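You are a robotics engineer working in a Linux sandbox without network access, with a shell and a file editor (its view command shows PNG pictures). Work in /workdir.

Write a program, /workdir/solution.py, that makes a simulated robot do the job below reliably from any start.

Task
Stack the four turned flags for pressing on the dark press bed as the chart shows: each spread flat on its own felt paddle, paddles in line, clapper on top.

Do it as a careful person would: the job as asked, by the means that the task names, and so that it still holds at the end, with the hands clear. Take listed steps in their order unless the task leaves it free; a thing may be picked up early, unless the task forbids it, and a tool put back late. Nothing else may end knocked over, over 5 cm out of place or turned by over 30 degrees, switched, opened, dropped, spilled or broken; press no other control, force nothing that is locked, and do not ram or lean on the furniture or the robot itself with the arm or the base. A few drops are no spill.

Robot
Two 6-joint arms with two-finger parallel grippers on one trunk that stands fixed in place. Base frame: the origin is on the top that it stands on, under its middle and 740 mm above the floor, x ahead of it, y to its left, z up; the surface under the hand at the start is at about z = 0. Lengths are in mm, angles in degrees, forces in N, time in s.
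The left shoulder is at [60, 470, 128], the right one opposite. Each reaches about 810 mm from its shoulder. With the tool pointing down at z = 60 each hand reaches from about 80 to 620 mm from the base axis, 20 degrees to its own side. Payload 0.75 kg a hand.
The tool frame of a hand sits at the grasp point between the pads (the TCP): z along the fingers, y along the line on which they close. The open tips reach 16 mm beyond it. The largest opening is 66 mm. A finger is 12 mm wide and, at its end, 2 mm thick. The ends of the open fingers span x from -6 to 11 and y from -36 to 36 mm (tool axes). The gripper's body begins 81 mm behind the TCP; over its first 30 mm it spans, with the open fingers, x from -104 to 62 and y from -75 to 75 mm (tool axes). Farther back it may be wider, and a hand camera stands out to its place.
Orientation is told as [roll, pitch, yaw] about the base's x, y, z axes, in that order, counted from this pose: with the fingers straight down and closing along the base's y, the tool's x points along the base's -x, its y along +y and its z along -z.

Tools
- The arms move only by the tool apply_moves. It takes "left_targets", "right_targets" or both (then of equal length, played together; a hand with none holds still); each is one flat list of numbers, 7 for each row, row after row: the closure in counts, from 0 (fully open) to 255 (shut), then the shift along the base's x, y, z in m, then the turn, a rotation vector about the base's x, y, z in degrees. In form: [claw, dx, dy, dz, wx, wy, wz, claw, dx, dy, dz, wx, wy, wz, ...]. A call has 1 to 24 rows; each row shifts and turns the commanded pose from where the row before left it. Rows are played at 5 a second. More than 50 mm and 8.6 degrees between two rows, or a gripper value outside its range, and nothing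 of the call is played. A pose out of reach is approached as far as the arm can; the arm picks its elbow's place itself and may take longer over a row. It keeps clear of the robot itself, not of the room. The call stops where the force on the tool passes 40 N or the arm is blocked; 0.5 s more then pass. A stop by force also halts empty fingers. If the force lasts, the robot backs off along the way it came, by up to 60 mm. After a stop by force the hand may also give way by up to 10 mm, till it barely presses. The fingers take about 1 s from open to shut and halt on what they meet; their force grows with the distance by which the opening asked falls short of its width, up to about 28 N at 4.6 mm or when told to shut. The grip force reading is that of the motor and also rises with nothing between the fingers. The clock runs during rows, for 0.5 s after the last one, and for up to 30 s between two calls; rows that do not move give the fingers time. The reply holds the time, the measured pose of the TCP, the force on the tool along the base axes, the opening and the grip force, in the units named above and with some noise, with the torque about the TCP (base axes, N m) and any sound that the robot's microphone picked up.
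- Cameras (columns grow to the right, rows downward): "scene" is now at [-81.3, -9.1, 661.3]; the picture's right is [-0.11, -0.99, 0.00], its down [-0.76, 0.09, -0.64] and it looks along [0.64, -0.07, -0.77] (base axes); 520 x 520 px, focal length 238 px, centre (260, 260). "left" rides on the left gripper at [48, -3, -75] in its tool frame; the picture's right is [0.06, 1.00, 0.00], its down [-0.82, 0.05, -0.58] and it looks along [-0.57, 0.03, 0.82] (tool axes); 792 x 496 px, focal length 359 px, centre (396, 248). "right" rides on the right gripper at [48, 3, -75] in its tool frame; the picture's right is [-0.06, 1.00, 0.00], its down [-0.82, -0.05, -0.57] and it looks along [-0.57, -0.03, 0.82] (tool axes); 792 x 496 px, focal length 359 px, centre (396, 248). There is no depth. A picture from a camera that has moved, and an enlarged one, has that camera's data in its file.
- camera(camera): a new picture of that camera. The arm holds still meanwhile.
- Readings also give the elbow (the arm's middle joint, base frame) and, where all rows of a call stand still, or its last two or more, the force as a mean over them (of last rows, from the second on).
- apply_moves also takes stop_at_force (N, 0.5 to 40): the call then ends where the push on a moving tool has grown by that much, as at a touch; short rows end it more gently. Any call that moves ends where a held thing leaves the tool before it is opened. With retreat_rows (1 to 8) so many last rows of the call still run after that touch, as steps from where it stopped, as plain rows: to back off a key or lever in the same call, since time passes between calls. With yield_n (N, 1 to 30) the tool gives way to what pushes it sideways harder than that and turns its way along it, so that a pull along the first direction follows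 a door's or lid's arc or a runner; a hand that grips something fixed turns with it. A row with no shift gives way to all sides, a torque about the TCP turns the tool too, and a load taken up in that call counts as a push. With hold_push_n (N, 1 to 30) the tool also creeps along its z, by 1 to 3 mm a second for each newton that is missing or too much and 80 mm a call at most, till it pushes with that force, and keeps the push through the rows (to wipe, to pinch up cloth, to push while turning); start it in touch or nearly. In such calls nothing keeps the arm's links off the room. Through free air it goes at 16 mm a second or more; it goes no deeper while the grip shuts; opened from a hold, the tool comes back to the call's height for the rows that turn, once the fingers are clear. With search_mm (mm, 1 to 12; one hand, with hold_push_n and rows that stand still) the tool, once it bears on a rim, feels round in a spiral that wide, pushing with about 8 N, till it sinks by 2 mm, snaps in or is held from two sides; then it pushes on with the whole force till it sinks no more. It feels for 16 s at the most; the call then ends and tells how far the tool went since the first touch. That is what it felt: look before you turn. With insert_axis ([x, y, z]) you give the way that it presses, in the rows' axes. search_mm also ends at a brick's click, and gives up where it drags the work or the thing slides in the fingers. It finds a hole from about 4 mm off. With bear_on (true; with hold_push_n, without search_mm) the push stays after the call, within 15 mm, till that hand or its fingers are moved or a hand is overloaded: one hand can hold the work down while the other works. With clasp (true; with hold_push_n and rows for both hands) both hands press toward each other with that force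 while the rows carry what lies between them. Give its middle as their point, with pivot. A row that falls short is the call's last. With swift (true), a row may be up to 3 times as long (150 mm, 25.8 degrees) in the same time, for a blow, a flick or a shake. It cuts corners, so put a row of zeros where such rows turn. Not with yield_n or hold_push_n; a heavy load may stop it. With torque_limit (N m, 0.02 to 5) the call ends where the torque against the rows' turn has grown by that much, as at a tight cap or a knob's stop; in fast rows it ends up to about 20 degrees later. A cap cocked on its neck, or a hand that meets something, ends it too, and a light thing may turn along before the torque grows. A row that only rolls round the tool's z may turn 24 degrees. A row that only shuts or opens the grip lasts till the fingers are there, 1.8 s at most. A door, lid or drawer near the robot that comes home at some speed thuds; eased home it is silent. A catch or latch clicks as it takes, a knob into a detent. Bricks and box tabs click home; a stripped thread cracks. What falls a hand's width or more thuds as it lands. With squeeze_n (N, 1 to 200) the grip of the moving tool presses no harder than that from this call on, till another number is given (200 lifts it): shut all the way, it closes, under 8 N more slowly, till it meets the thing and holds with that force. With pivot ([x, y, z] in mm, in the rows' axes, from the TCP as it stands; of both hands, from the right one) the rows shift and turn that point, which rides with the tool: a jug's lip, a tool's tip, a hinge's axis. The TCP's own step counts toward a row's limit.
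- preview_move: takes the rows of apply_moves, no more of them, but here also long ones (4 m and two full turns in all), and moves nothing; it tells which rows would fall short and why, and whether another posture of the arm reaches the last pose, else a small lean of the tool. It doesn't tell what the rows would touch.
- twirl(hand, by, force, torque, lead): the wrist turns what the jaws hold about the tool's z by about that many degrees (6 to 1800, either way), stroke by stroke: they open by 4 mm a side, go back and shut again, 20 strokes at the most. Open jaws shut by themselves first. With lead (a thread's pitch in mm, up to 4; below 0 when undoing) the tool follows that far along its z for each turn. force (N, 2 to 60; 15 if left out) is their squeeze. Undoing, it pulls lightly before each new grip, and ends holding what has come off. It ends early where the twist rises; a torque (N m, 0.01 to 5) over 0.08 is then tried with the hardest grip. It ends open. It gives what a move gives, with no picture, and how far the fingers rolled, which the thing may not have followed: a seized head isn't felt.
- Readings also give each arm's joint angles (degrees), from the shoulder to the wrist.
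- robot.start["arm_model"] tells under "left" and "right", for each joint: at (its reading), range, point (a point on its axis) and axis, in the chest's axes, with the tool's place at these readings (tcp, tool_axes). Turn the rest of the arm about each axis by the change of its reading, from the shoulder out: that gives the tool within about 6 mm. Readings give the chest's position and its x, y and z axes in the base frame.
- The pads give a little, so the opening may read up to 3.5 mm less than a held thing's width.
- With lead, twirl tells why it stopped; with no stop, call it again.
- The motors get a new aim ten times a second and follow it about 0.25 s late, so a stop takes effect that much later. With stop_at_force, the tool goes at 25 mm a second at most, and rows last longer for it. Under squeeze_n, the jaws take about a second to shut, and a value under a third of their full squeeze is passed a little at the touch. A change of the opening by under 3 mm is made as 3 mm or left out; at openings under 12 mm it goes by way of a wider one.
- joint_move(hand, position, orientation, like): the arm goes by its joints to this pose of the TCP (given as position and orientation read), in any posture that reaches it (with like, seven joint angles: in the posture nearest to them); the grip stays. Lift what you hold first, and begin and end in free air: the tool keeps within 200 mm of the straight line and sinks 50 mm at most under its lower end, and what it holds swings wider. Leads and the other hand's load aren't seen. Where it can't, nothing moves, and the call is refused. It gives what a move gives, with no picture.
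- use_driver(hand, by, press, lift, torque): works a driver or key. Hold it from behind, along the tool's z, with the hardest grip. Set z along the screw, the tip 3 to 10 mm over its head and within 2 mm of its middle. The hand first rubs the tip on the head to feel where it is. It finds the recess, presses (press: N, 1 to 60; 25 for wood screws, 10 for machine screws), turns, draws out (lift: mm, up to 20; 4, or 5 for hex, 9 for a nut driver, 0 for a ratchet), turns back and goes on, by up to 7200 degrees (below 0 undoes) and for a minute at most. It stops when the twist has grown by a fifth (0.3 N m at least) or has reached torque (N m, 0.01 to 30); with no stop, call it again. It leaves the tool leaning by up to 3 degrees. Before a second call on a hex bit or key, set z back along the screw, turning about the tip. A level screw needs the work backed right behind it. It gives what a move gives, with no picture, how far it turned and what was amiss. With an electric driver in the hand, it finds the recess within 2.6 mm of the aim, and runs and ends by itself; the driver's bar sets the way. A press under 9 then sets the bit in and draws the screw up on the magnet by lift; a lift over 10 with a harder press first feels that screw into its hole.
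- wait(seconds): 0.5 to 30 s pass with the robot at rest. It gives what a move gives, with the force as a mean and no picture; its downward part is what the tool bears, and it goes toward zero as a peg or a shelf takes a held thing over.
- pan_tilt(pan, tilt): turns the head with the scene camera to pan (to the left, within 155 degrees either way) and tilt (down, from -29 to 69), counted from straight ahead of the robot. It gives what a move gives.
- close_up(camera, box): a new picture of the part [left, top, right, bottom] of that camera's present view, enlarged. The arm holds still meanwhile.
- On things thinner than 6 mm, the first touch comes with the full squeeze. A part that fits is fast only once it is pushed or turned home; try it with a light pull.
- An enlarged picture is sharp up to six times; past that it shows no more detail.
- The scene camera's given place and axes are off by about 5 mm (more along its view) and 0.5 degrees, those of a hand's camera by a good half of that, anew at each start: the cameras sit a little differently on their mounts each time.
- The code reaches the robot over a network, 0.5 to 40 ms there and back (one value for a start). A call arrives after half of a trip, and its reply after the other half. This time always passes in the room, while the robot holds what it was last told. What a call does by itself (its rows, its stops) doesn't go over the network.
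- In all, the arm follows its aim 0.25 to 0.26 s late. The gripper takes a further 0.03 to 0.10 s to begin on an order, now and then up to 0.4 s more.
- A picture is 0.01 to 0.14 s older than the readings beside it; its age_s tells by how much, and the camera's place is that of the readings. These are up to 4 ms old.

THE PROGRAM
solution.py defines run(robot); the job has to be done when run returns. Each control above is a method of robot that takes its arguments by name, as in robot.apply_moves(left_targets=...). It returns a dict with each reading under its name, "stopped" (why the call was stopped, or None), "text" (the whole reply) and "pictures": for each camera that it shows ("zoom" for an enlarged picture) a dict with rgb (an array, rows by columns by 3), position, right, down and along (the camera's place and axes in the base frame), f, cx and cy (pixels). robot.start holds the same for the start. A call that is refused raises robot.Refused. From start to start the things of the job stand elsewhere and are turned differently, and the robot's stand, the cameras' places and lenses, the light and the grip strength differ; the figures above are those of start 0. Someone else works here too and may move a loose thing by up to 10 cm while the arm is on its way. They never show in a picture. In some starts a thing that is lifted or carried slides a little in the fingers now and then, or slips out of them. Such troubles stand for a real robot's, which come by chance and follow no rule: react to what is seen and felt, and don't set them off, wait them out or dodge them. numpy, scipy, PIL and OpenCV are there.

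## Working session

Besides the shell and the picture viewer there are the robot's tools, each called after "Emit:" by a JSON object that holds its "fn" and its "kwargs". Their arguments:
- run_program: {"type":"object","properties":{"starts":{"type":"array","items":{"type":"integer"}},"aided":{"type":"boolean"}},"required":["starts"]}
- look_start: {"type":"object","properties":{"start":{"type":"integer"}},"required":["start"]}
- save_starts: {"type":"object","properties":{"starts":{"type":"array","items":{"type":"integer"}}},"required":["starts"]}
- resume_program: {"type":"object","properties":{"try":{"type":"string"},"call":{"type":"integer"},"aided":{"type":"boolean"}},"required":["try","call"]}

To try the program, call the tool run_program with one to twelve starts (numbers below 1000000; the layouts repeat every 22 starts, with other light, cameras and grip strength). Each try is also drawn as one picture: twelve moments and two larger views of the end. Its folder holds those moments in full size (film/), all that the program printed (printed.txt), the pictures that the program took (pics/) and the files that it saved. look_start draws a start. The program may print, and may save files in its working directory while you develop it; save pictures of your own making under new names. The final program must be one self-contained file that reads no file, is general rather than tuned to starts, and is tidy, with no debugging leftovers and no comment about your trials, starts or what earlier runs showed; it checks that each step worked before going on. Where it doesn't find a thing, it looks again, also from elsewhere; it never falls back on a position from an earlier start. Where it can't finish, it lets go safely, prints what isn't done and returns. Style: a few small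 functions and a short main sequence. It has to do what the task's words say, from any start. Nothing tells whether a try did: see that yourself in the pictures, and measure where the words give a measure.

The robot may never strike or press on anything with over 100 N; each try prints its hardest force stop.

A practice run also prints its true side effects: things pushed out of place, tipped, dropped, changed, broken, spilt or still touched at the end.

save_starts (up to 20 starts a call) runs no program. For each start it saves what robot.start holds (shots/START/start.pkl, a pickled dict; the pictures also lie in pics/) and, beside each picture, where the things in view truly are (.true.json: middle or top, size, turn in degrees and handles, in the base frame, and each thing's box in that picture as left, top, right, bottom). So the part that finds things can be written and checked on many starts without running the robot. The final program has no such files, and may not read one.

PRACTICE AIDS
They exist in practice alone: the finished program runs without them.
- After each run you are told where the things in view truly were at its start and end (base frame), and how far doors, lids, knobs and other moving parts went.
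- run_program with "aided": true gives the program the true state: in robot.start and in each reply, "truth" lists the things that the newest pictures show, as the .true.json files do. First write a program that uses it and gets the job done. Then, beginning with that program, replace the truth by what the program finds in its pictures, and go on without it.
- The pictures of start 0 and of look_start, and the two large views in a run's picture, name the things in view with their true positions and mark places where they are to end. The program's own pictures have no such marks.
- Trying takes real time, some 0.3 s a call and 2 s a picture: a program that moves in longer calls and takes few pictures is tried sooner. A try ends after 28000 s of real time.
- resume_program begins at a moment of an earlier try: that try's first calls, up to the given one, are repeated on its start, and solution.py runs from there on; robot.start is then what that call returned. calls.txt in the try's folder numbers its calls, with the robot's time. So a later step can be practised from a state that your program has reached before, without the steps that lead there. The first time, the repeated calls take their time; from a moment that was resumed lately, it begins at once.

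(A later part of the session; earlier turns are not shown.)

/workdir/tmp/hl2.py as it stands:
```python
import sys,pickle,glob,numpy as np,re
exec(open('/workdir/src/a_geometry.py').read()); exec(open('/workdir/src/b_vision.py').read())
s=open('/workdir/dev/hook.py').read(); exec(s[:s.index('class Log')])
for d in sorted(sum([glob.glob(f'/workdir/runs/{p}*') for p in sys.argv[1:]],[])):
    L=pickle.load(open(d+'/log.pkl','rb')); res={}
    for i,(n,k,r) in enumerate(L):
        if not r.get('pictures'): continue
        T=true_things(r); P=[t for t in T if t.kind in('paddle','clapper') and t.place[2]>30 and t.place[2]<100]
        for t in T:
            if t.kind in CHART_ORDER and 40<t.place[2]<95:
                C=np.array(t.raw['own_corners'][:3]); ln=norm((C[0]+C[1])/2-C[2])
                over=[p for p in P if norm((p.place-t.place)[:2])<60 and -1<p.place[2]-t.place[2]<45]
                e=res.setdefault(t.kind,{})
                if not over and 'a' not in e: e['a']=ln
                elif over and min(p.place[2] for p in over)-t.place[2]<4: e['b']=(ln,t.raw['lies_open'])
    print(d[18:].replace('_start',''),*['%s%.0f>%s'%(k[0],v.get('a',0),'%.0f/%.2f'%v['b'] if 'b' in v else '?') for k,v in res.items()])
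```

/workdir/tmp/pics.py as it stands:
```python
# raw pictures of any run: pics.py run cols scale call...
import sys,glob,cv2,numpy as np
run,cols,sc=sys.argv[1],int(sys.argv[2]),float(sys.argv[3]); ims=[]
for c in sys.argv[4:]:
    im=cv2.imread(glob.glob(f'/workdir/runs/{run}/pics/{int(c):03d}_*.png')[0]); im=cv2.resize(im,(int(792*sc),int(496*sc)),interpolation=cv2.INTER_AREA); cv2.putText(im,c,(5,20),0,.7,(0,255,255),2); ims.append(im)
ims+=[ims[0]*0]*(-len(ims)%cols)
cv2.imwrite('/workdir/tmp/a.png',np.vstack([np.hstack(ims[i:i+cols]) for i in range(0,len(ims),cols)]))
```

```bash
cd /workdir && grep -E "RES deer|length|smooth" runs/056_start9304/dev.txt | head -12 | cut -c1-150; grep -E "survey|DONE|xx|inspect|move_rigid|length" runs/056_start6105/dev.txt | cut -c1-330 | sed -n 1,60p | grep -B3 -A8 -E "survey stack [1-8]" | head -50
```

```text
74 t113   length 81 (26 -2 11|14 t0.0)
74 t113   RES deer [[45, -39, 11], [50, 36, 13], [-25, -15, 16]] 0.87 39/66
74 t113   length 81 (26 -2 11|14 t0.0)
74 t113 smooth deer
76 t115   length 81 (26 -2 11|14 t0.0)
76 t115   RES deer [[45, -39, 11], [50, 36, 13], [-25, -15, 16]] 0.87 40/66
78 t116   length 82 (27 -1 11|17 t0.0)
78 t116   RES deer [[45, -39, 11], [50, 36, 13], [-25, -15, 16]] 0.87 40/54
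90 t128   RES deer [[56, -35, 12], [46, 35, 13], [-36, -18, 16]] 1.0 63/66
90 t128   length 94 (29 -3 11|13 t0.0)
157 t205   length 88 (19 -2 11|2 t0.0)
275 t343   length 84 (12 3 11|5 t0.0)
172 t217 DONE star 6
172 t217 move_rigid left paddle (253 408 12|-170 t0.0) grip (-82 0 19|0 t0.0) to (282 0 12|0 t0.0)
204 t258   xx add_layer the stack is not as it was left
207 t258 survey stack 4 boa(344 68 0|0 t0.0) bed(322 -239 12|-11 t0.0) pad(330 -239 36|-11 t0.0) dee(351 -242 47|-10 t0.0) pad(333 -238 49|-11 t0.0) hol(351 -243 60|-11 t0.0) pad(298 -217 62|-2 t0.0) pad(280 -3 12|0 t0.0) cla(447 140 12|88 t0.0) for(254 -511 -0|-18 t0.1)
207 t258 move_rigid right paddle (298 -217 62|-2 t0.0) grip (-82 0 19|0 t0.0) to (333 -238 62|-11 t0.0)
236 t299   xx add_layer the stack is not as high as it seemed
241 t303   length 99 (27 -6 11|-1 t0.0)
241 t303 survey stack 3 boa(344 68 0|0 t0.0) bed(322 -240 12|-12 t0.0) pad(330 -239 36|-11 t0.0) dee(351 -242 47|-10 t0.0) pad(333 -238 49|-11 t0.0) pad(282 -3 12|0 t0.0) pad(491 -343 11|-75 t6.0) cla(449 140 12|89 t0.0) hol(355 -251 60|-11 t0.0) sta(505 -366 22|-65 t0.0) for(256 -512 -0|-18 t0.1)
241 t303 inspect holly
243 t322   length 99 (24 -6 11|-1 t0.0)
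243 t322   length 99 (24 -6 11|-1 t0.0)
243 t322 DONE holly 4
243 t322 move_rigid right paddle (491 -343 11|-75 t6.0) grip (-82 0 19|0 t0.0) to (335 -239 62|-10 t0.0)
267 t346 DONE paddle 5
267 t346 inspect star
269 t347   length 97 (35 10 11|11 t0.0)
--
357 t452   xx move the right arm was stopped: stopped in row 6 (right hand): the held thing left the tool; the commanded pose is now the measured one
357 t452   xx move_rigid the right arm was stopped: stopped in row 6 (right hand): the held thing left the tool; the commanded pose is now the measured one
357 t452   xx add_layer the right arm was stopped: stopped in row 6 (right hand): the held thing left the tool; the commanded pose is now the measured one
364 t460 survey stack 8 boa(344 68 0|0 t0.0) bed(323 -240 12|-11 t0.0) pad(330 -239 36|-11 t0.0) dee(351 -242 47|-10 t0.0) pad(332 -239 49|-10 t0.0) hol(358 -249 60|-11 t0.0) pad(334 -238 62|-11 t0.0) sta(370 -235 73|-0 t0.0) pad(336 -237 75|-10 t0.0) for(349 -243 86|-7 t0.0) cla(244 -1 12|0 t0.0)
364 t460 move_rigid right clapper (244 -1 12|0 t0.0) grip (0 0 52|0 t0.0) to (336 -237 88|-10 t0.0)
388 t486 DONE clapper 9
393 t489 survey stack 9 boa(344 68 0|0 t0.0) bed(323 -239 12|-11 t0.0) pad(330 -239 36|-11 t0.0) dee(351 -242 47|-10 t0.0) pad(332 -239 49|-10 t0.0) hol(358 -249 60|-11 t0.0) pad(334 -238 62|-11 t0.0) sta(370 -235 73|-0 t0.0) pad(336 -237 75|-10 t0.0) for(349 -243 86|-7 t0.0) cla(338 -238 88|-10 t0.0)
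```

```bash
cd /workdir && awk '$1>=207 && $1<=237' runs/056_start6105/dev.txt | grep -v "step\|survey" | cut -c1-170; python3 tmp/pics.py 056_start6105 3 0.5 $(ls runs/056_start6105/pics | grep png | awk -F_ '$1>=202 && $1<=240 {print $1+0}' | head -15)
```

```text
207 t258   seated False [-38.1  14.5   0.    0.    0.    8.5]
207 t258   seated False [-38.1  14.5   0.    0.    0.    8.5]
207 t258   seated False [-38.1  14.5   0.    0.    0.    8.5]
207 t258 move_rigid right paddle (298 -217 62|-2 t0.0) grip (-82 0 19|0 t0.0) to (333 -238 62|-11 t0.0)
208 t277     move r (216 -214 156|-2 t0.0) n1 [-2.9 -0.   0.5  0.   0.   0.1] F [-4. -6. -1.]
209 t277   look r [-3.   1.1 -0.2 -0.3 -0.4 -0.1] 384/442 paddle 166/179 (305 -222 49|-2 t1.0) err[0 8 0|-0] T0 
210 t279     move r (224 -218 93|-2 t0.0) n1 [ 1.3 -1.3 -1.4 -0.  -0.  -0. ] F [-0.  0.  3.]
211 t279   look r [ 0.1  0.3  0.  -0.   0.  -0.1] 273/423 paddle 135/148 (305 -222 49|-2 t0.5) err[-0 8 -0|-0] T0 
213 t281     move r (223 -218 68|-2 t0.0) n1 [ 0.6  0.5 -0.1 -0.1  0.  -0.1] F [1. 1. 4.]
214 t282   hold gap 29.1
215 t283     move r (222 -219 108|-2 t0.1) n1 [-0.1 -0.4 -0.1 -0.2  0.3  0.4] F [ 1.  0. -6.]
216 t283   look r [ 0.8 -0.3 -0.   0.1  0.  -0. ] 188/199 paddle 19/23 (305 -222 92|-2 t0.7) err[0 8 1|-0] T0 
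216 t283   grip change [-0.1 -0.1 -0.1 -0.   0.4 -0.3] gap 29.1
217 t284     move r (251 -223 108|-11 t0.4) n1 [ 1.3  0.5 -0.6 -0.  -0.2 -0.4] F [-5. -4. -3.]
218 t284   look r [ 2.2 -0.5  0.2  0.1 -0.   0. ] 170/188 paddle 19/23 (332 -238 90|-10 t0.3) err[0 8 0|-0] T1 
218 t284   grip change [ 0.  0. -0. -0.  0.  0.] gap 29.1
220 t286     move r (251 -223 94|-11 t0.4) n2 [-1.1 -0.8  0.2 -0.1  0.2  0.4] F [-4. -5. -1.]
221 t286   look r [ 0.5 -0.2  0.4  0.1 -0.   0. ] 162/180 paddle 19/23 (334 -238 76|-11 t0.2) err[3 7 0|-1] T0 
221 t286   grip change [-0.  0.  0. -0. -0.  0.] gap 29.1
222 t287     move r (251 -223 89|-11 t0.4) n1 [-0.3 -0.1 -0.   0.2  0.   0.1] F [1. 0. 2.]
232 t295     press (252 -223 68|-11 t0.5) gap 29.1 F [0.2, 1.3, 4.0]
234 t298     move r (252 -224 126|-11 t0.4) n1 [ 0.3  0.2  1.  -0.   0.2  0. ] F [ 1.  1. -4.]
236 t299   look r [ 0.2 -0.2  0.3  0.1 -0.1  0.1] 252/299 paddle 141/166 (334 -239 49|-10 t0.6) err[2 6 0|-0] T0 
236 t299   seated False [  1.8   0.  -13.    0.    0.    0.4]
236 t299   seated False [  1.8   0.  -13.    0.    0.    0.4]
236 t299   xx add_layer the stack is not as high as it seemed
237 t300     move r (252 -224 186|-11 t0.4) n1 [ 0.1 -0.6 -1.1  0.1 -0.  -0.4] F [-0.  1. -4.]
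```

View /workdir/tmp/a.png

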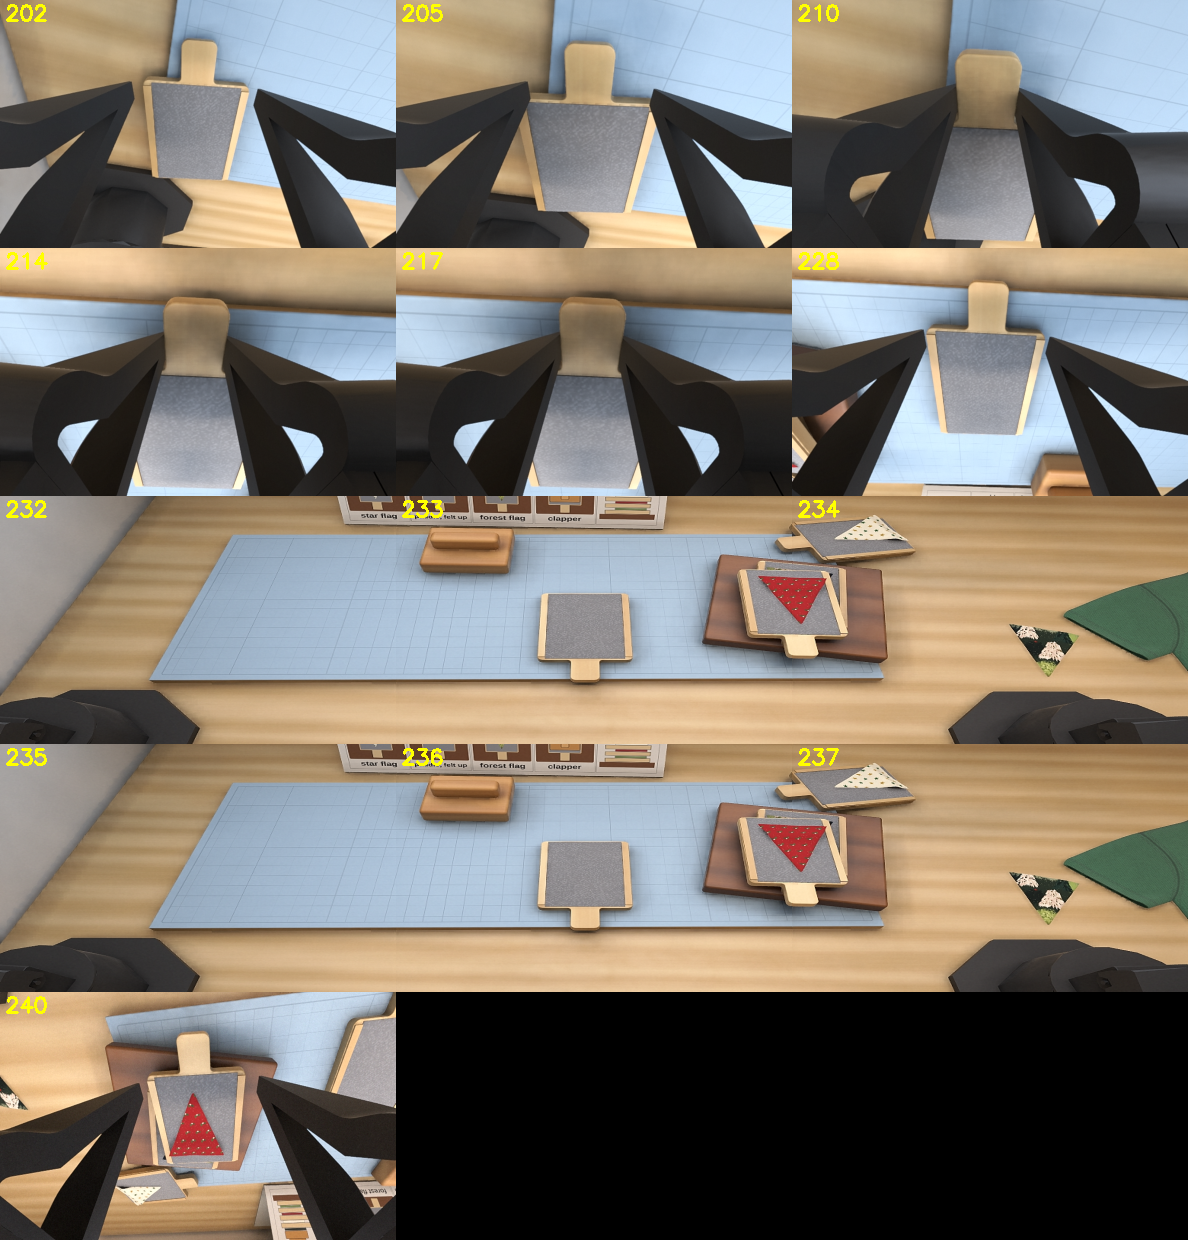

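Emit:
{"fn": "run_program", "kwargs": {"starts": [10010,10121,10232,10343,10454,10565,10676,10787,10898,11009,11120,11231], "aided": true}}

```text
start 10010: the program ran to its end; ended at 410 s after 333 calls; force stops 0; side effects: none; picture: runs/057_start10010/film.png
truly, at the start (base frame, mm): felt paddle middle [276.0, -47.0, 19.0], turned -91.0 degrees; felt paddle middle [279.0, 83.0, 19.0], turned -91.0 degrees; felt paddle middle [281.0, 212.0, 19.0], turned -91.0 degrees; felt paddle middle [266.0, 360.0, 19.0], turned -91.0 degrees; turned deer flag middle [394.0, -505.0, 1.0], its own corners [[420.0, -543.0, 1.0], [420.0, -467.0, 1.0], [320.0, -505.0, 1.0], [320.0, -505.0, 1.0]], 100% lying open; turned holly flag middle [267.0, -397.0, 1.0], its own corners [[291.0, -435.0, 1.0], [294.0, -360.0, 1.0], [193.0, -393.0, 0.0], [193.0, -393.0, 0.0]], 100% lying open; turned star flag middle [395.0, -394.0, 1.0], its own corners [[422.0, -432.0, 1.0], [420.0, -356.0, 1.0], [322.0, -394.0, 0.0], [322.0, -394.0, 0.0]], 100% lying open; turned forest flag middle [259.0, -521.0, 1.0], its own corners [[272.0, -565.0, 1.0], [295.0, -493.0, 1.0], [189.0, -500.0, 0.0], [189.0, -500.0, 0.0]], 100% lying open; wooden clapper middle [428.0, -49.0, 40.0], turned -172.0 degrees; dark press bed middle [319.0, -324.0, 22.0], turned 22.0 degrees
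truly, at the end (base frame, mm): felt paddle middle [309.0, -289.0, 41.0], turned -80.0 degrees; felt paddle middle [308.0, -289.0, 55.0], turned -80.0 degrees; felt paddle middle [306.0, -290.0, 68.0], turned -80.0 degrees; felt paddle middle [302.0, -290.0, 81.0], turned -79.0 degrees; turned star flag middle [375.0, -275.0, 75.0], its own corners [[410.0, -290.0, 69.0], [393.0, -244.0, 77.0], [311.0, -296.0, 73.0], [311.0, -296.0, 73.0]], 92% lying open; wooden clapper middle [317.0, -285.0, 116.0], turned 101.0 degrees; dark press bed middle [316.0, -283.0, 23.0], turned 12.0 degrees
The stack is complete.

start 10121: the program ran to its end; ended at 483 s after 387 calls; force stops 0; side effects: none; picture: runs/057_start10121/film.png
truly, at the start (base frame, mm): felt paddle middle [231.0, -19.0, 19.0], turned 116.0 degrees; felt paddle middle [291.0, 142.0, 19.0], turned -90.0 degrees; felt paddle middle [291.0, 272.0, 19.0], turned -90.0 degrees; felt paddle middle [265.0, 456.0, 19.0], turned -76.0 degrees; turned deer flag middle [394.0, -455.0, 1.0], its own corners [[420.0, -493.0, 1.0], [420.0, -417.0, 1.0], [320.0, -455.0, 1.0], [320.0, -455.0, 1.0]], 100% lying open; turned holly flag middle [267.0, -346.0, 1.0], its own corners [[291.0, -385.0, 1.0], [294.0, -310.0, 1.0], [193.0, -343.0, 0.0], [193.0, -343.0, 0.0]], 100% lying open; turned star flag middle [395.0, -344.0, 1.0], its own corners [[422.0, -382.0, 1.0], [421.0, -306.0, 1.0], [322.0, -344.0, 0.0], [322.0, -344.0, 0.0]], 100% lying open; turned forest flag middle [259.0, -471.0, 1.0], its own corners [[272.0, -515.0, 1.0], [295.0, -443.0, 1.0], [189.0, -450.0, 0.0], [189.0, -450.0, 0.0]], 100% lying open; wooden clapper middle [456.0, 77.0, 40.0], turned 0.0 degrees; dark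 press bed middle [344.0, -260.0, 23.0], turned 159.0 degrees; blue project board middle [351.0, 107.0, 6.0], turned -90.0 degrees; pressing chart middle [625.0, 100.0, 133.0], turned -90.0 degrees
truly, at the end (base frame, mm): felt paddle middle [339.0, -217.0, 42.0], turned -104.0 degrees; felt paddle middle [340.0, -216.0, 55.0], turned -104.0 degrees; felt paddle middle [340.0, -214.0, 68.0], turned -104.0 degrees; felt paddle middle [340.0, -213.0, 81.0], turned -104.0 degrees; turned forest flag middle [383.0, -225.0, 87.0], its own corners [[399.0, -267.0, 86.0], [418.0, -195.0, 88.0], [313.0, -208.0, 87.0], [313.0, -208.0, 87.0]], 100% lying open; wooden clapper middle [355.0, -217.0, 116.0], turned -104.0 degrees; dark press bed middle [349.0, -223.0, 23.0], turned 166.0 degrees
Looking again: the left arm was stopped: stopped in row 2 (left hand): the held thing left the tool; the commanded pose is now the measured one
The stack is complete.

start 10232: the program ran to its end; ended at 586 s after 456 calls; force stops 0; side effects: none; picture: runs/057_start10232/film.png
truly, at the start (base frame, mm): felt paddle middle [210.0, -53.0, 19.0], turned 84.0 degrees; felt paddle middle [281.0, 72.0, 19.0], turned -91.0 degrees; felt paddle middle [258.0, 206.0, 19.0], turned -77.0 degrees; felt paddle middle [218.0, 374.0, 19.0], turned -81.0 degrees; turned deer flag middle [394.0, -505.0, 1.0], its own corners [[420.0, -543.0, 1.0], [420.0, -467.0, 1.0], [320.0, -505.0, 1.0], [320.0, -505.0, 1.0]], 100% lying open; turned holly flag middle [267.0, -396.0, 1.0], its own corners [[291.0, -435.0, 1.0], [294.0, -360.0, 1.0], [194.0, -393.0, 0.0], [194.0, -393.0, 0.0]], 100% lying open; turned star flag middle [395.0, -394.0, 1.0], its own corners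 [[422.0, -432.0, 1.0], [421.0, -356.0, 1.0], [322.0, -394.0, 0.0], [322.0, -394.0, 0.0]], 100% lying open; turned forest flag middle [259.0, -521.0, 1.0], its own corners [[272.0, -564.0, 1.0], [296.0, -493.0, 1.0], [189.0, -499.0, 0.0], [189.0, -499.0, 0.0]], 100% lying open; wooden clapper middle [445.0, 4.0, 40.0], turned -1.0 degrees; dark press bed middle [326.0, -260.0, 24.0], turned 49.0 degrees
truly, at the end (base frame, mm): felt paddle middle [319.0, -255.0, 43.0], turned -132.0 degrees; felt paddle middle [318.0, -257.0, 56.0], turned -132.0 degrees; felt paddle middle [317.0, -256.0, 69.0], turned -132.0 degrees; felt paddle middle [317.0, -254.0, 82.0], turned -132.0 degrees; wooden clapper middle [334.0, -266.0, 117.0], turned 48.0 degrees; dark press bed middle [326.0, -260.0, 24.0], turned 49.0 degrees
Looking again: the left arm fell short of [174. 369.  51.]
Looking again: the left arm fell short of [170. 369.  51.]
Looking again: the left arm fell short of [176. 370.  54.]
Looking again: the fingers didn't get hold of the paddle
Looking again: the fingers didn't get hold of the paddle
Looking again: the fingers didn't get hold of the clapper
Looking again: something juts out of the stack
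The stack is complete.

start 10343: the program ran to its end; ended at 414 s after 330 calls; force stops 0; side effects: none; picture: runs/057_start10343/film.png
truly, at the start (base frame, mm): felt paddle middle [286.0, -41.0, 19.0], turned -91.0 degrees; felt paddle middle [287.0, 89.0, 19.0], turned -91.0 degrees; felt paddle middle [228.0, 219.0, 19.0], turned 83.0 degrees; felt paddle middle [247.0, 400.0, 19.0], turned 5.0 degrees; turned deer flag middle [394.0, -505.0, 1.0], its own corners [[420.0, -543.0, 1.0], [420.0, -467.0, 1.0], [320.0, -505.0, 1.0], [320.0, -505.0, 1.0]], 100% lying open; turned holly flag middle [267.0, -396.0, 1.0], its own corners [[291.0, -435.0, 1.0], [294.0, -360.0, 1.0], [194.0, -393.0, 0.0], [194.0, -393.0, 0.0]], 100% lying open; turned star flag middle [395.0, -394.0, 1.0], its own corners [[422.0, -432.0, 1.0], [421.0, -356.0, 1.0], [322.0, -394.0, 0.0], [322.0, -394.0, 0.0]], 100% lying open; turned forest flag middle [259.0, -521.0, 1.0], its own corners [[272.0, -564.0, 1.0], [296.0, -493.0, 1.0], [189.0, -499.0, 0.0], [189.0, -499.0, 0.0]], 100% lying open; wooden clapper middle [451.0, 117.0, 40.0], turned 83.0 degrees; dark press bed middle [315.0, -247.0, 24.0], turned 14.0 degrees
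truly, at the end (base frame, mm): felt paddle middle [310.0, -251.0, 43.0], turned -77.0 degrees; felt paddle middle [310.0, -250.0, 56.0], turned -76.0 degrees; felt paddle middle [309.0, -249.0, 69.0], turned -76.0 degrees; felt paddle middle [308.0, -249.0, 82.0], turned -76.0 degrees; turned forest flag middle [349.0, -238.0, 88.0], its own corners [[384.0, -268.0, 88.0], [365.0, -195.0, 88.0], [279.0, -257.0, 88.0], [279.0, -257.0, 88.0]], 100% lying open; wooden clapper middle [322.0, -244.0, 117.0], turned -75.0 degrees; dark press bed middle [315.0, -247.0, 24.0], turned 14.0 degrees
The stack is complete.

start 10454: the program ran to its end; ended at 389 s after 298 calls; force stops 0; side effects: none; picture: runs/057_start10454/film.png
truly, at the start (base frame, mm): felt paddle middle [222.0, -75.0, 19.0], turned 87.0 degrees; felt paddle middle [291.0, 72.0, 19.0], turned -90.0 degrees; felt paddle middle [291.0, 202.0, 19.0], turned -90.0 degrees; felt paddle middle [291.0, 427.0, 17.0], turned -69.0 degrees; turned deer flag middle [394.0, -505.0, 1.0], its own corners [[420.0, -543.0, 1.0], [420.0, -467.0, 1.0], [320.0, -505.0, 1.0], [320.0, -505.0, 1.0]], 100% lying open; turned holly flag middle [267.0, -396.0, 1.0], its own corners [[291.0, -435.0, 1.0], [294.0, -360.0, 1.0], [194.0, -393.0, 0.0], [194.0, -393.0, 0.0]], 100% lying open; turned star flag middle [395.0, -394.0, 1.0], its own corners [[422.0, -432.0, 1.0], [421.0, -356.0, 1.0], [322.0, -394.0, 0.0], [322.0, -394.0, 0.0]], 100% lying open; turned forest flag middle [259.0, -521.0, 1.0], its own corners [[272.0, -564.0, 1.0], [296.0, -493.0, 1.0], [189.0, -499.0, 0.0], [189.0, -499.0, 0.0]], 100% lying open; wooden clapper middle [398.0, -98.0, 40.0], turned 16.0 degrees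; dark press bed middle [393.0, -294.0, 24.0], turned 107.0 degrees
truly, at the end (base frame, mm): felt paddle middle [381.0, -268.0, 43.0], turned -73.0 degrees; felt paddle middle [380.0, -269.0, 56.0], turned -73.0 degrees; felt paddle middle [381.0, -269.0, 69.0], turned -73.0 degrees; felt paddle middle [382.0, -270.0, 82.0], turned -73.0 degrees; wooden clapper middle [398.0, -265.0, 117.0], turned -74.0 degrees; dark press bed middle [387.0, -267.0, 24.0], turned 106.0 degrees
The stack is complete.

start 10565: the program ran to its end; ended at 451 s after 353 calls; force stops 0; side effects: none; picture: runs/057_start10565/film.png
truly, at the start (base frame, mm): felt paddle middle [283.0, -87.0, 19.0], turned -111.0 degrees; felt paddle middle [286.0, 65.0, 19.0], turned -90.0 degrees; felt paddle middle [287.0, 195.0, 19.0], turned -90.0 degrees; felt paddle middle [287.0, 325.0, 19.0], turned -90.0 degrees; turned deer flag middle [394.0, -505.0, 1.0], its own corners [[420.0, -543.0, 1.0], [420.0, -467.0, 1.0], [320.0, -505.0, 1.0], [320.0, -505.0, 1.0]], 100% lying open; turned holly flag middle [267.0, -396.0, 1.0], its own corners [[291.0, -435.0, 1.0], [294.0, -360.0, 1.0], [193.0, -393.0, 0.0], [193.0, -393.0, 0.0]], 100% lying open; turned star flag middle [395.0, -394.0, 1.0], its own corners [[422.0, -432.0, 1.0], [420.0, -356.0, 1.0], [322.0, -394.0, 0.0], [322.0, -394.0, 0.0]], 100% lying open; turned forest flag middle [259.0, -521.0, 1.0], its own corners [[272.0, -565.0, 1.0], [295.0, -493.0, 1.0], [189.0, -500.0, 0.0], [189.0, -500.0, 0.0]], 100% lying open; wooden clapper middle [451.0, 56.0, 40.0], turned -101.0 degrees; dark press bed middle [311.0, -313.0, 23.0], turned -87.0 degrees
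truly, at the end (base frame, mm): felt paddle middle [308.0, -275.0, 42.0], turned -90.0 degrees; felt paddle middle [307.0, -275.0, 55.0], turned -91.0 degrees; felt paddle middle [306.0, -274.0, 68.0], turned -90.0 degrees; felt paddle middle [305.0, -274.0, 81.0], turned -90.0 degrees; wooden clapper middle [323.0, -275.0, 116.0], turned 90.0 degrees; dark press bed middle [316.0, -273.0, 23.0], turned -90.0 degrees
Looking again: the paddle has slipped out of the fingers
Looking again: the left arm was stopped: stopped in row 2 (left hand): the held thing left the tool; the commanded pose is now the measured one
The stack is complete.

start 10676: the program ran to its end; ended at 441 s after 331 calls; force stops 0; side effects: none; picture: runs/057_start10676/film.png
truly, at the start (base frame, mm): felt paddle middle [276.0, -53.0, 19.0], turned -90.0 degrees; felt paddle middle [277.0, 77.0, 19.0], turned -90.0 degrees; felt paddle middle [251.0, 212.0, 19.0], turned -99.0 degrees; felt paddle middle [283.0, 382.0, 19.0], turned -10.0 degrees; turned deer flag middle [394.0, -505.0, 1.0], its own corners [[420.0, -543.0, 1.0], [420.0, -467.0, 1.0], [320.0, -505.0, 1.0], [320.0, -505.0, 1.0]], 100% lying open; turned holly flag middle [267.0, -396.0, 1.0], its own corners [[291.0, -435.0, 1.0], [294.0, -360.0, 1.0], [193.0, -393.0, 0.0], [193.0, -393.0, 0.0]], 100% lying open; turned star flag middle [395.0, -394.0, 1.0], its own corners [[422.0, -432.0, 1.0], [420.0, -356.0, 1.0], [322.0, -394.0, 0.0], [322.0, -394.0, 0.0]], 100% lying open; turned forest flag middle [259.0, -521.0, 1.0], its own corners [[272.0, -565.0, 1.0], [295.0, -493.0, 1.0], [189.0, -500.0, 0.0], [189.0, -500.0, 0.0]], 100% lying open; wooden clapper middle [441.0, 11.0, 40.0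], turned 0.0 degrees; dark press bed middle [321.0, -282.0, 24.0], turned 159.0 degrees; blue project board middle [337.0, 42.0, 6.0], turned -90.0 degrees; pressing chart middle [624.0, 35.0, 133.0], turned -91.0 degrees
truly, at the end (base frame, mm): felt paddle middle [324.0, -246.0, 43.0], turned -112.0 degrees; felt paddle middle [323.0, -245.0, 56.0], turned -112.0 degrees; felt paddle middle [323.0, -243.0, 69.0], turned -112.0 degrees; felt paddle middle [323.0, -242.0, 82.0], turned -113.0 degrees; wooden clapper middle [345.0, -246.0, 117.0], turned 67.0 degrees; dark press bed middle [332.0, -248.0, 24.0], turned 158.0 degrees
Looking again: the right arm was stopped: stopped in row 4 (right hand): the held thing left the tool; the commanded pose is now the measured one
Looking again: the right arm was stopped: stopped in row 6 (right hand): the held thing left the tool; the commanded pose is now the measured one
The stack is complete.

start 10787: the program ran to its end; ended at 447 s after 352 calls; force stops 0; side effects: none; picture: runs/057_start10787/film.png
truly, at the start (base frame, mm): felt paddle middle [232.0, -32.0, 19.0], turned 89.0 degrees; felt paddle middle [277.0, 102.0, 19.0], turned -89.0 degrees; felt paddle middle [206.0, 231.0, 19.0], turned 95.0 degrees; felt paddle middle [266.0, 418.0, 19.0], turned 96.0 degrees; turned deer flag middle [394.0, -505.0, 1.0], its own corners [[420.0, -543.0, 1.0], [420.0, -467.0, 1.0], [320.0, -505.0, 1.0], [320.0, -505.0, 1.0]], 100% lying open; turned holly flag middle [267.0, -396.0, 1.0], its own corners [[291.0, -435.0, 1.0], [294.0, -360.0, 1.0], [194.0, -393.0, 0.0], [194.0, -393.0, 0.0]], 100% lying open; turned star flag middle [395.0, -394.0, 1.0], its own corners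 [[422.0, -432.0, 1.0], [421.0, -356.0, 1.0], [322.0, -394.0, 0.0], [322.0, -394.0, 0.0]], 100% lying open; turned forest flag middle [259.0, -521.0, 1.0], its own corners [[272.0, -564.0, 1.0], [296.0, -493.0, 1.0], [189.0, -499.0, 0.0], [189.0, -499.0, 0.0]], 100% lying open; wooden clapper middle [440.0, 118.0, 40.0], turned 22.0 degrees; dark press bed middle [378.0, -262.0, 24.0], turned -162.0 degrees
truly, at the end (base frame, mm): felt paddle middle [370.0, -262.0, 43.0], turned -71.0 degrees; felt paddle middle [372.0, -261.0, 56.0], turned -71.0 degrees; felt paddle middle [372.0, -260.0, 69.0], turned -70.0 degrees; felt paddle middle [371.0, -256.0, 82.0], turned -68.0 degrees; turned forest flag middle [410.0, -240.0, 88.0], its own corners [[450.0, -263.0, 88.0], [417.0, -195.0, 88.0], [344.0, -272.0, 88.0], [344.0, -272.0, 88.0]], 100% lying open; wooden clapper middle [388.0, -250.0, 117.0], turned -67.0 degrees; dark press bed middle [378.0, -262.0, 24.0], turned -162.0 degrees
The stack is complete.

start 10898: the program ran to its end; ended at 425 s after 254 calls; force stops 0; side effects: none; picture: runs/057_start10898/film.png
truly, at the start (base frame, mm): felt paddle middle [283.0, -28.0, 19.0], turned -91.0 degrees; felt paddle middle [285.0, 102.0, 19.0], turned -91.0 degrees; felt paddle middle [285.0, 256.0, 19.0], turned 100.0 degrees; felt paddle middle [217.0, 442.0, 19.0], turned 166.0 degrees; turned deer flag middle [394.0, -505.0, 1.0], its own corners [[420.0, -543.0, 1.0], [420.0, -467.0, 1.0], [320.0, -505.0, 1.0], [320.0, -505.0, 1.0]], 100% lying open; turned holly flag middle [267.0, -396.0, 1.0], its own corners [[291.0, -435.0, 1.0], [294.0, -360.0, 1.0], [193.0, -393.0, 0.0], [193.0, -393.0, 0.0]], 100%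 lying open; turned star flag middle [395.0, -394.0, 1.0], its own corners [[422.0, -432.0, 1.0], [420.0, -356.0, 1.0], [322.0, -394.0, 0.0], [322.0, -394.0, 0.0]], 100% lying open; turned forest flag middle [259.0, -521.0, 1.0], its own corners [[272.0, -565.0, 1.0], [295.0, -493.0, 1.0], [189.0, -500.0, 0.0], [189.0, -500.0, 0.0]], 100% lying open; wooden clapper middle [449.0, 34.0, 40.0], turned -1.0 degrees; dark press bed middle [325.0, -221.0, 24.0], turned -11.0 degrees; blue project board middle [345.0, 66.0, 6.0], turned -91.0 degrees
truly, at the end (base frame, mm): felt paddle middle [317.0, -219.0, 43.0], turned -101.0 degrees; felt paddle middle [317.0, -218.0, 56.0], turned -101.0 degrees; felt paddle middle [317.0, -219.0, 69.0], turned -101.0 degrees; felt paddle middle [217.0, 442.0, 19.0], turned 166.0 degrees; turned star flag middle [360.0, -229.0, 77.0], its own corners [[373.0, -269.0, 80.0], [392.0, -199.0, 79.0], [293.0, -218.0, 75.0], [293.0, -218.0, 75.0]], 100% lying open; turned forest flag middle [259.0, -521.0, 1.0], its own corners [[272.0, -565.0, 1.0], [295.0, -493.0, 1.0], [189.0, -500.0, 0.0], [189.0, -500.0, 0.0]], 100% lying open; wooden clapper middle [449.0, 34.0, 40.0], turned -1.0 degrees; dark press bed middle [325.0, -221.0, 24.0], turned -11.0 degrees
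Looking again: the right arm was stopped: stopped in row 4 (right hand): the held thing left the tool; the commanded pose is now the measured one
Looking again: the right arm was stopped: stopped in row 6 (right hand): the held thing left the tool; the commanded pose is now the measured one
Looking again: no hand can get at the paddle
Looking again: no hand can get at the paddle
Looking again: no hand can get at the paddle
Looking again: no hand can get at the paddle
Looking again: no hand can get at the paddle
Looking again: no hand can get at the paddle
Not stacked: paddle, forest, clapper

start 11009: the program ran to its end; ended at 356 s after 298 calls; force stops 0; side effects: none; picture: runs/057_start11009/film.png
truly, at the start (base frame, mm): felt paddle middle [288.0, -34.0, 19.0], turned -90.0 degrees; felt paddle middle [287.0, 96.0, 19.0], turned -90.0 degrees; felt paddle middle [286.0, 226.0, 19.0], turned -90.0 degrees; felt paddle middle [277.0, 405.0, 19.0], turned -150.0 degrees; turned deer flag middle [394.0, -505.0, 1.0], its own corners [[420.0, -543.0, 1.0], [420.0, -467.0, 1.0], [320.0, -505.0, 1.0], [320.0, -505.0, 1.0]], 100% lying open; turned holly flag middle [267.0, -396.0, 1.0], its own corners [[291.0, -435.0, 1.0], [294.0, -360.0, 1.0], [194.0, -393.0, 0.0], [194.0, -393.0, 0.0]], 100% lying open; turned star flag middle [395.0, -394.0, 1.0], its own corners [[422.0, -432.0, 1.0], [421.0, -356.0, 1.0], [322.0, -394.0, 0.0], [322.0, -394.0, 0.0]], 100% lying open; turned forest flag middle [259.0, -521.0, 1.0], its own corners [[272.0, -564.0, 1.0], [296.0, -493.0, 1.0], [189.0, -499.0, 0.0], [189.0, -499.0, 0.0]], 100% lying open; wooden clapper middle [452.0, 32.0, 40.0], turned 0.0 degrees; dark press bed middle [321.0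, -222.0, 24.0], turned 11.0 degrees; blue project board middle [347.0, 61.0, 6.0], turned -90.0 degrees; pressing chart middle [625.0, 50.0, 133.0], turned -90.0 degrees
truly, at the end (base frame, mm): felt paddle middle [315.0, -223.0, 43.0], turned -79.0 degrees; felt paddle middle [315.0, -224.0, 56.0], turned -79.0 degrees; felt paddle middle [313.0, -223.0, 69.0], turned -79.0 degrees; felt paddle middle [311.0, -223.0, 82.0], turned -78.0 degrees; wooden clapper middle [321.0, -216.0, 117.0], turned -78.0 degrees; dark press bed middle [321.0, -222.0, 24.0], turned 11.0 degrees
The stack is complete.

start 11120: the program ran to its end; ended at 404 s after 334 calls; force stops 0; side effects: none; picture: runs/057_start11120/film.png
truly, at the start (base frame, mm): felt paddle middle [284.0, -30.0, 19.0], turned -90.0 degrees; felt paddle middle [285.0, 100.0, 19.0], turned -90.0 degrees; felt paddle middle [286.0, 230.0, 19.0], turned -90.0 degrees; felt paddle middle [308.0, 439.0, 19.0], turned 73.0 degrees; turned deer flag middle [394.0, -505.0, 1.0], its own corners [[420.0, -543.0, 1.0], [420.0, -467.0, 1.0], [320.0, -505.0, 1.0], [320.0, -505.0, 1.0]], 100% lying open; turned holly flag middle [267.0, -396.0, 1.0], its own corners [[291.0, -435.0, 1.0], [294.0, -360.0, 1.0], [194.0, -393.0, 0.0], [194.0, -393.0, 0.0]], 100% lying open; turned star flag middle [395.0, -394.0, 1.0], its own corners [[422.0, -432.0, 1.0], [421.0, -356.0, 1.0], [322.0, -394.0, 0.0], [322.0, -394.0, 0.0]], 100% lying open; turned forest flag middle [259.0, -521.0, 1.0], its own corners [[272.0, -564.0, 1.0], [296.0, -493.0, 1.0], [189.0, -499.0, 0.0], [189.0, -499.0, 0.0]], 100% lying open; wooden clapper middle [442.0, 154.0, 40.0], turned 171.0 degrees; dark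 press bed middle [357.0, -235.0, 24.0], turned -106.0 degrees; blue project board middle [345.0, 64.0, 6.0], turned -90.0 degrees; pressing chart middle [624.0, 53.0, 133.0], turned -91.0 degrees
truly, at the end (base frame, mm): felt paddle middle [348.0, -233.0, 43.0], turned -106.0 degrees; felt paddle middle [347.0, -232.0, 56.0], turned -105.0 degrees; felt paddle middle [345.0, -231.0, 69.0], turned -105.0 degrees; felt paddle middle [344.0, -230.0, 82.0], turned -105.0 degrees; turned forest flag middle [385.0, -242.0, 88.0], its own corners [[400.0, -285.0, 88.0], [420.0, -212.0, 88.0], [314.0, -225.0, 88.0], [314.0, -225.0, 88.0]], 100% lying open; wooden clapper middle [361.0, -232.0, 117.0], turned 75.0 degrees; dark press bed middle [357.0, -235.0, 24.0], turned -106.0 degrees
The stack is complete.

start 11231: the program ran to its end; ended at 385 s after 318 calls; force stops 0; side effects: none; picture: runs/057_start11231/film.png
truly, at the start (base frame, mm): felt paddle middle [282.0, -35.0, 19.0], turned -90.0 degrees; felt paddle middle [281.0, 95.0, 19.0], turned -90.0 degrees; felt paddle middle [280.0, 225.0, 19.0], turned -90.0 degrees; felt paddle middle [266.0, 403.0, 19.0], turned 99.0 degrees; turned deer flag middle [394.0, -505.0, 1.0], its own corners [[420.0, -543.0, 1.0], [420.0, -467.0, 1.0], [320.0, -505.0, 1.0], [320.0, -505.0, 1.0]], 100% lying open; turned holly flag middle [267.0, -396.0, 1.0], its own corners [[291.0, -435.0, 1.0], [294.0, -360.0, 1.0], [194.0, -393.0, 0.0], [194.0, -393.0, 0.0]], 100% lying open; turned star flag middle [395.0, -394.0, 1.0], its own corners [[422.0, -432.0, 1.0], [421.0, -356.0, 1.0], [322.0, -394.0, 0.0], [322.0, -394.0, 0.0]], 100% lying open; turned forest flag middle [259.0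, -521.0, 1.0], its own corners [[272.0, -564.0, 1.0], [296.0, -493.0, 1.0], [189.0, -499.0, 0.0], [189.0, -499.0, 0.0]], 100% lying open; wooden clapper middle [444.0, 132.0, 40.0], turned -2.0 degrees; dark press bed middle [320.0, -247.0, 24.0], turned -101.0 degrees; blue project board middle [341.0, 61.0, 6.0], turned -90.0 degrees; pressing chart middle [625.0, 95.0, 133.0], turned -92.0 degrees
truly, at the end (base frame, mm): felt paddle middle [310.0, -248.0, 43.0], turned -101.0 degrees; felt paddle middle [311.0, -249.0, 56.0], turned -101.0 degrees; felt paddle middle [311.0, -248.0, 69.0], turned -101.0 degrees; felt paddle middle [311.0, -247.0, 82.0], turned -100.0 degrees; turned forest flag middle [357.0, -254.0, 88.0], its own corners [[381.0, -293.0, 88.0], [386.0, -220.0, 88.0], [285.0, -248.0, 88.0], [285.0, -248.0, 88.0]], 100% lying open; wooden clapper middle [326.0, -247.0, 117.0], turned -101.0 degrees; dark press bed middle [320.0, -247.0, 24.0], turned -101.0 degrees
Looking again: the left arm was stopped: stopped in row 10 (left hand): the held thing left the tool; the commanded pose is now the measured one
The stack is complete.
```

```bash
cd /workdir && python3 tmp/hl2.py 057 2>/dev/null | cut -c1-200; grep END runs/057*/dev.txt | cut -d: -f2 | cut -c1-110; grep -E "RES star|length|DONE|move_|smooth|pat_|seated" runs/057_start10010/dev.txt | uniq -f2 | sed -n '/move_flag right star/,$p' | cut -c1-150 | head -30; grep "survey" runs/057_start10898/dev.txt | cut -c1-400 | sed -n '1p;$p'
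```

```text
start10010 d93>100/1.00 h92>99/1.00 s88>95/0.92 f90>98/1.00
start10121 d87>97/1.00 h94>99/1.00 s96>100/1.00 f87>98/1.00
start10232 d83>99/1.00 h86>97/1.00 s95>99/1.00 f95>98/1.00
start10343 d88>98/1.00 h87>99/1.00 s89>97/1.00 f93>99/1.00
start10454 d98>99/1.00 h88>99/1.00 s87>97/1.00 f92>97/1.00
start10565 d93>99/1.00 h92>99/1.00 s90>98/1.00 f89>98/1.00
start10676 d90>95/1.00 h90>98/1.00 s93>99/1.00 f92>97/1.00
start10787 d95>100/1.00 h93>99/1.00 s87>88/1.00 f93>99/1.00
start10898 d90>99/1.00 h88>98/1.00 s91>?
start11009 d87>100/1.00 h93>98/1.00 s93>99/1.00 f93>98/1.00
start11120 d89>98/1.00 h92>99/1.00 s95>99/1.00 f95>99/1.00
start11231 d89>98/1.00 h90>97/1.00 s95>99/1.00 f88>99/1.00
333 t410 END p[-1  0 14  0] p[-3  0 27  0] p[-7  1 40  1] c[  -9    3   54 -179] deer? holly? star[[82, -19, 2
387 t482 END p[ 1  1 13  0] p[ 0  3 26  0] p[ 0  4 39  0] c[-2  4 53  0] deer? holly? star? forest[[52, -38, 1
456 t586 END p[ 1 -2 13  0] p[-1 -2 26  0] p[-2 -1 39  0] c[  1   2  53 180] deer? holly? star? forest?
330 t414 END p[ 0  1 13  1] p[-1  2 26  1] p[-2  3 39  1] c[-5  4 53  2] deer? holly? star? forest[[51, -37, 1
298 t388 END p[-1 -1 13  0] p[ 0 -1 26  0] p[ 0 -2 39  0] c[-1 -2 53 -1] deer? holly? star? forest?
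353 t451 END p[-1  0 13 -1] p[-2  1 26  0] p[-3  1 39  0] c[ -3   0  53 180] deer? holly? star? forest?
331 t440 END p[-1  1 13  0] p[-2  2 26  0] p[-2  3 39 -1] c[  1   8  53 179] deer? holly? star? forest?
352 t446 END p[ 2  0 13  0] p[ 3  2 26  1] p[ 3  6 39  3] c[ 3  5 53  4] deer? holly? star? forest[[53, -36, 1
254 t333 END c[ 322  324    0 -167] p[598 275  24  93] p[597 275  37  93] p[598 275  50  93] deer? holly? star
298 t355 END p[ 0 -1 13  0] p[-2  0 26  0] p[-4  1 39  1] c[-11   6  53   1] deer? holly? star? forest?
334 t403 END p[-1  1 13  1] p[-3  1 26  1] p[-5  2 39  1] c[  -6    5   53 -179] deer? holly? star? forest[[50
318 t385 END p[ 1 -1 13  0] p[ 1  0 26  0] p[ 1  1 39  1] c[-2  4 53  0] deer? holly? star? forest?
185 t244 move_flag right star (389 -394 -0|1 t0.0) grip (10 0 16|90 t0.0) to (335 -285 73|10 t0.0)
207 t274   length 86 (17 2 11|6 t0.0)
207 t274   RES star [[48, -27, 28], [42, 32, 28], [-41, -4, 12]] 0.89 46/66
207 t274   seated True [3.5 2.4 0.  0.  0.  6.4]
207 t274   length 86 (17 2 11|6 t0.0)
207 t274 DONE star 6
207 t274 move_rigid left paddle (283 362 12|-1 t0.0) grip (-81 0 19|0 t12.0) to (282 0 12|0 t0.0)
241 t312 move_rigid right paddle (283 1 12|1 t0.0) grip (-82 0 19|0 t0.0) to (322 -288 75|10 t0.0)
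266 t339   seated False [ 1.6  0.7  1.6  1.1 -2.8  0.1]
266 t339 pat_down
282 t354   seated True [0.2 0.8 0.  0.  0.  0.7]
282 t354 DONE paddle 7
282 t354 move_flag right forest (252 -519 -0|-18 t0.0) grip (10 0 16|90 t0.0) to (335 -285 86|11 t0.0)
303 t382   seated True [ 3.5  1.5  0.   0.   0.  -2.6]
303 t382   length 88 (16 -0 11|-6 t0.0)
303 t382 DONE forest 8
303 t382 move_rigid right clapper (429 -48 12|98 t0.0) grip (-3 0 52|0 t12.0) to (321 -287 88|11 t0.0)
327 t406   seated True [-1.4  1.6  0.   0.   0.  -0.4]
327 t406 DONE clapper 9
7 t4 survey stack 0 boa(335 69 0|-1 t0.0) bed(318 -219 12|-11 t0.0) pad(258 257 12|-170 t0.0) pad(294 -25 12|-0 t0.0) pad(295 105 12|-1 t0.0) pad(202 429 12|-103 t0.0) cla(442 38 12|90 t0.0) dee(382 -501 -0|1 t0.0) hol(255 -393 -0|-2 t0.0) sta(383 -391 0|1 t0.0) for(248 -516 -0|-17 t0.0)
253 t333 survey stack 6 boa(335 69 0|-1 t0.0) bed(316 -218 12|-11 t0.0) pad(329 -220 36|-11 t0.0) dee(349 -223 47|-12 t0.0) pad(326 -219 49|-10 t0.0) hol(342 -221 60|-19 t0.0) pad(326 -219 62|-10 t0.0) sta(348 -224 73|-7 t0.0) pad(202 430 12|-103 t0.0) cla(440 38 12|90 t0.0) for(248 -516 -0|-17 t0.1)
```

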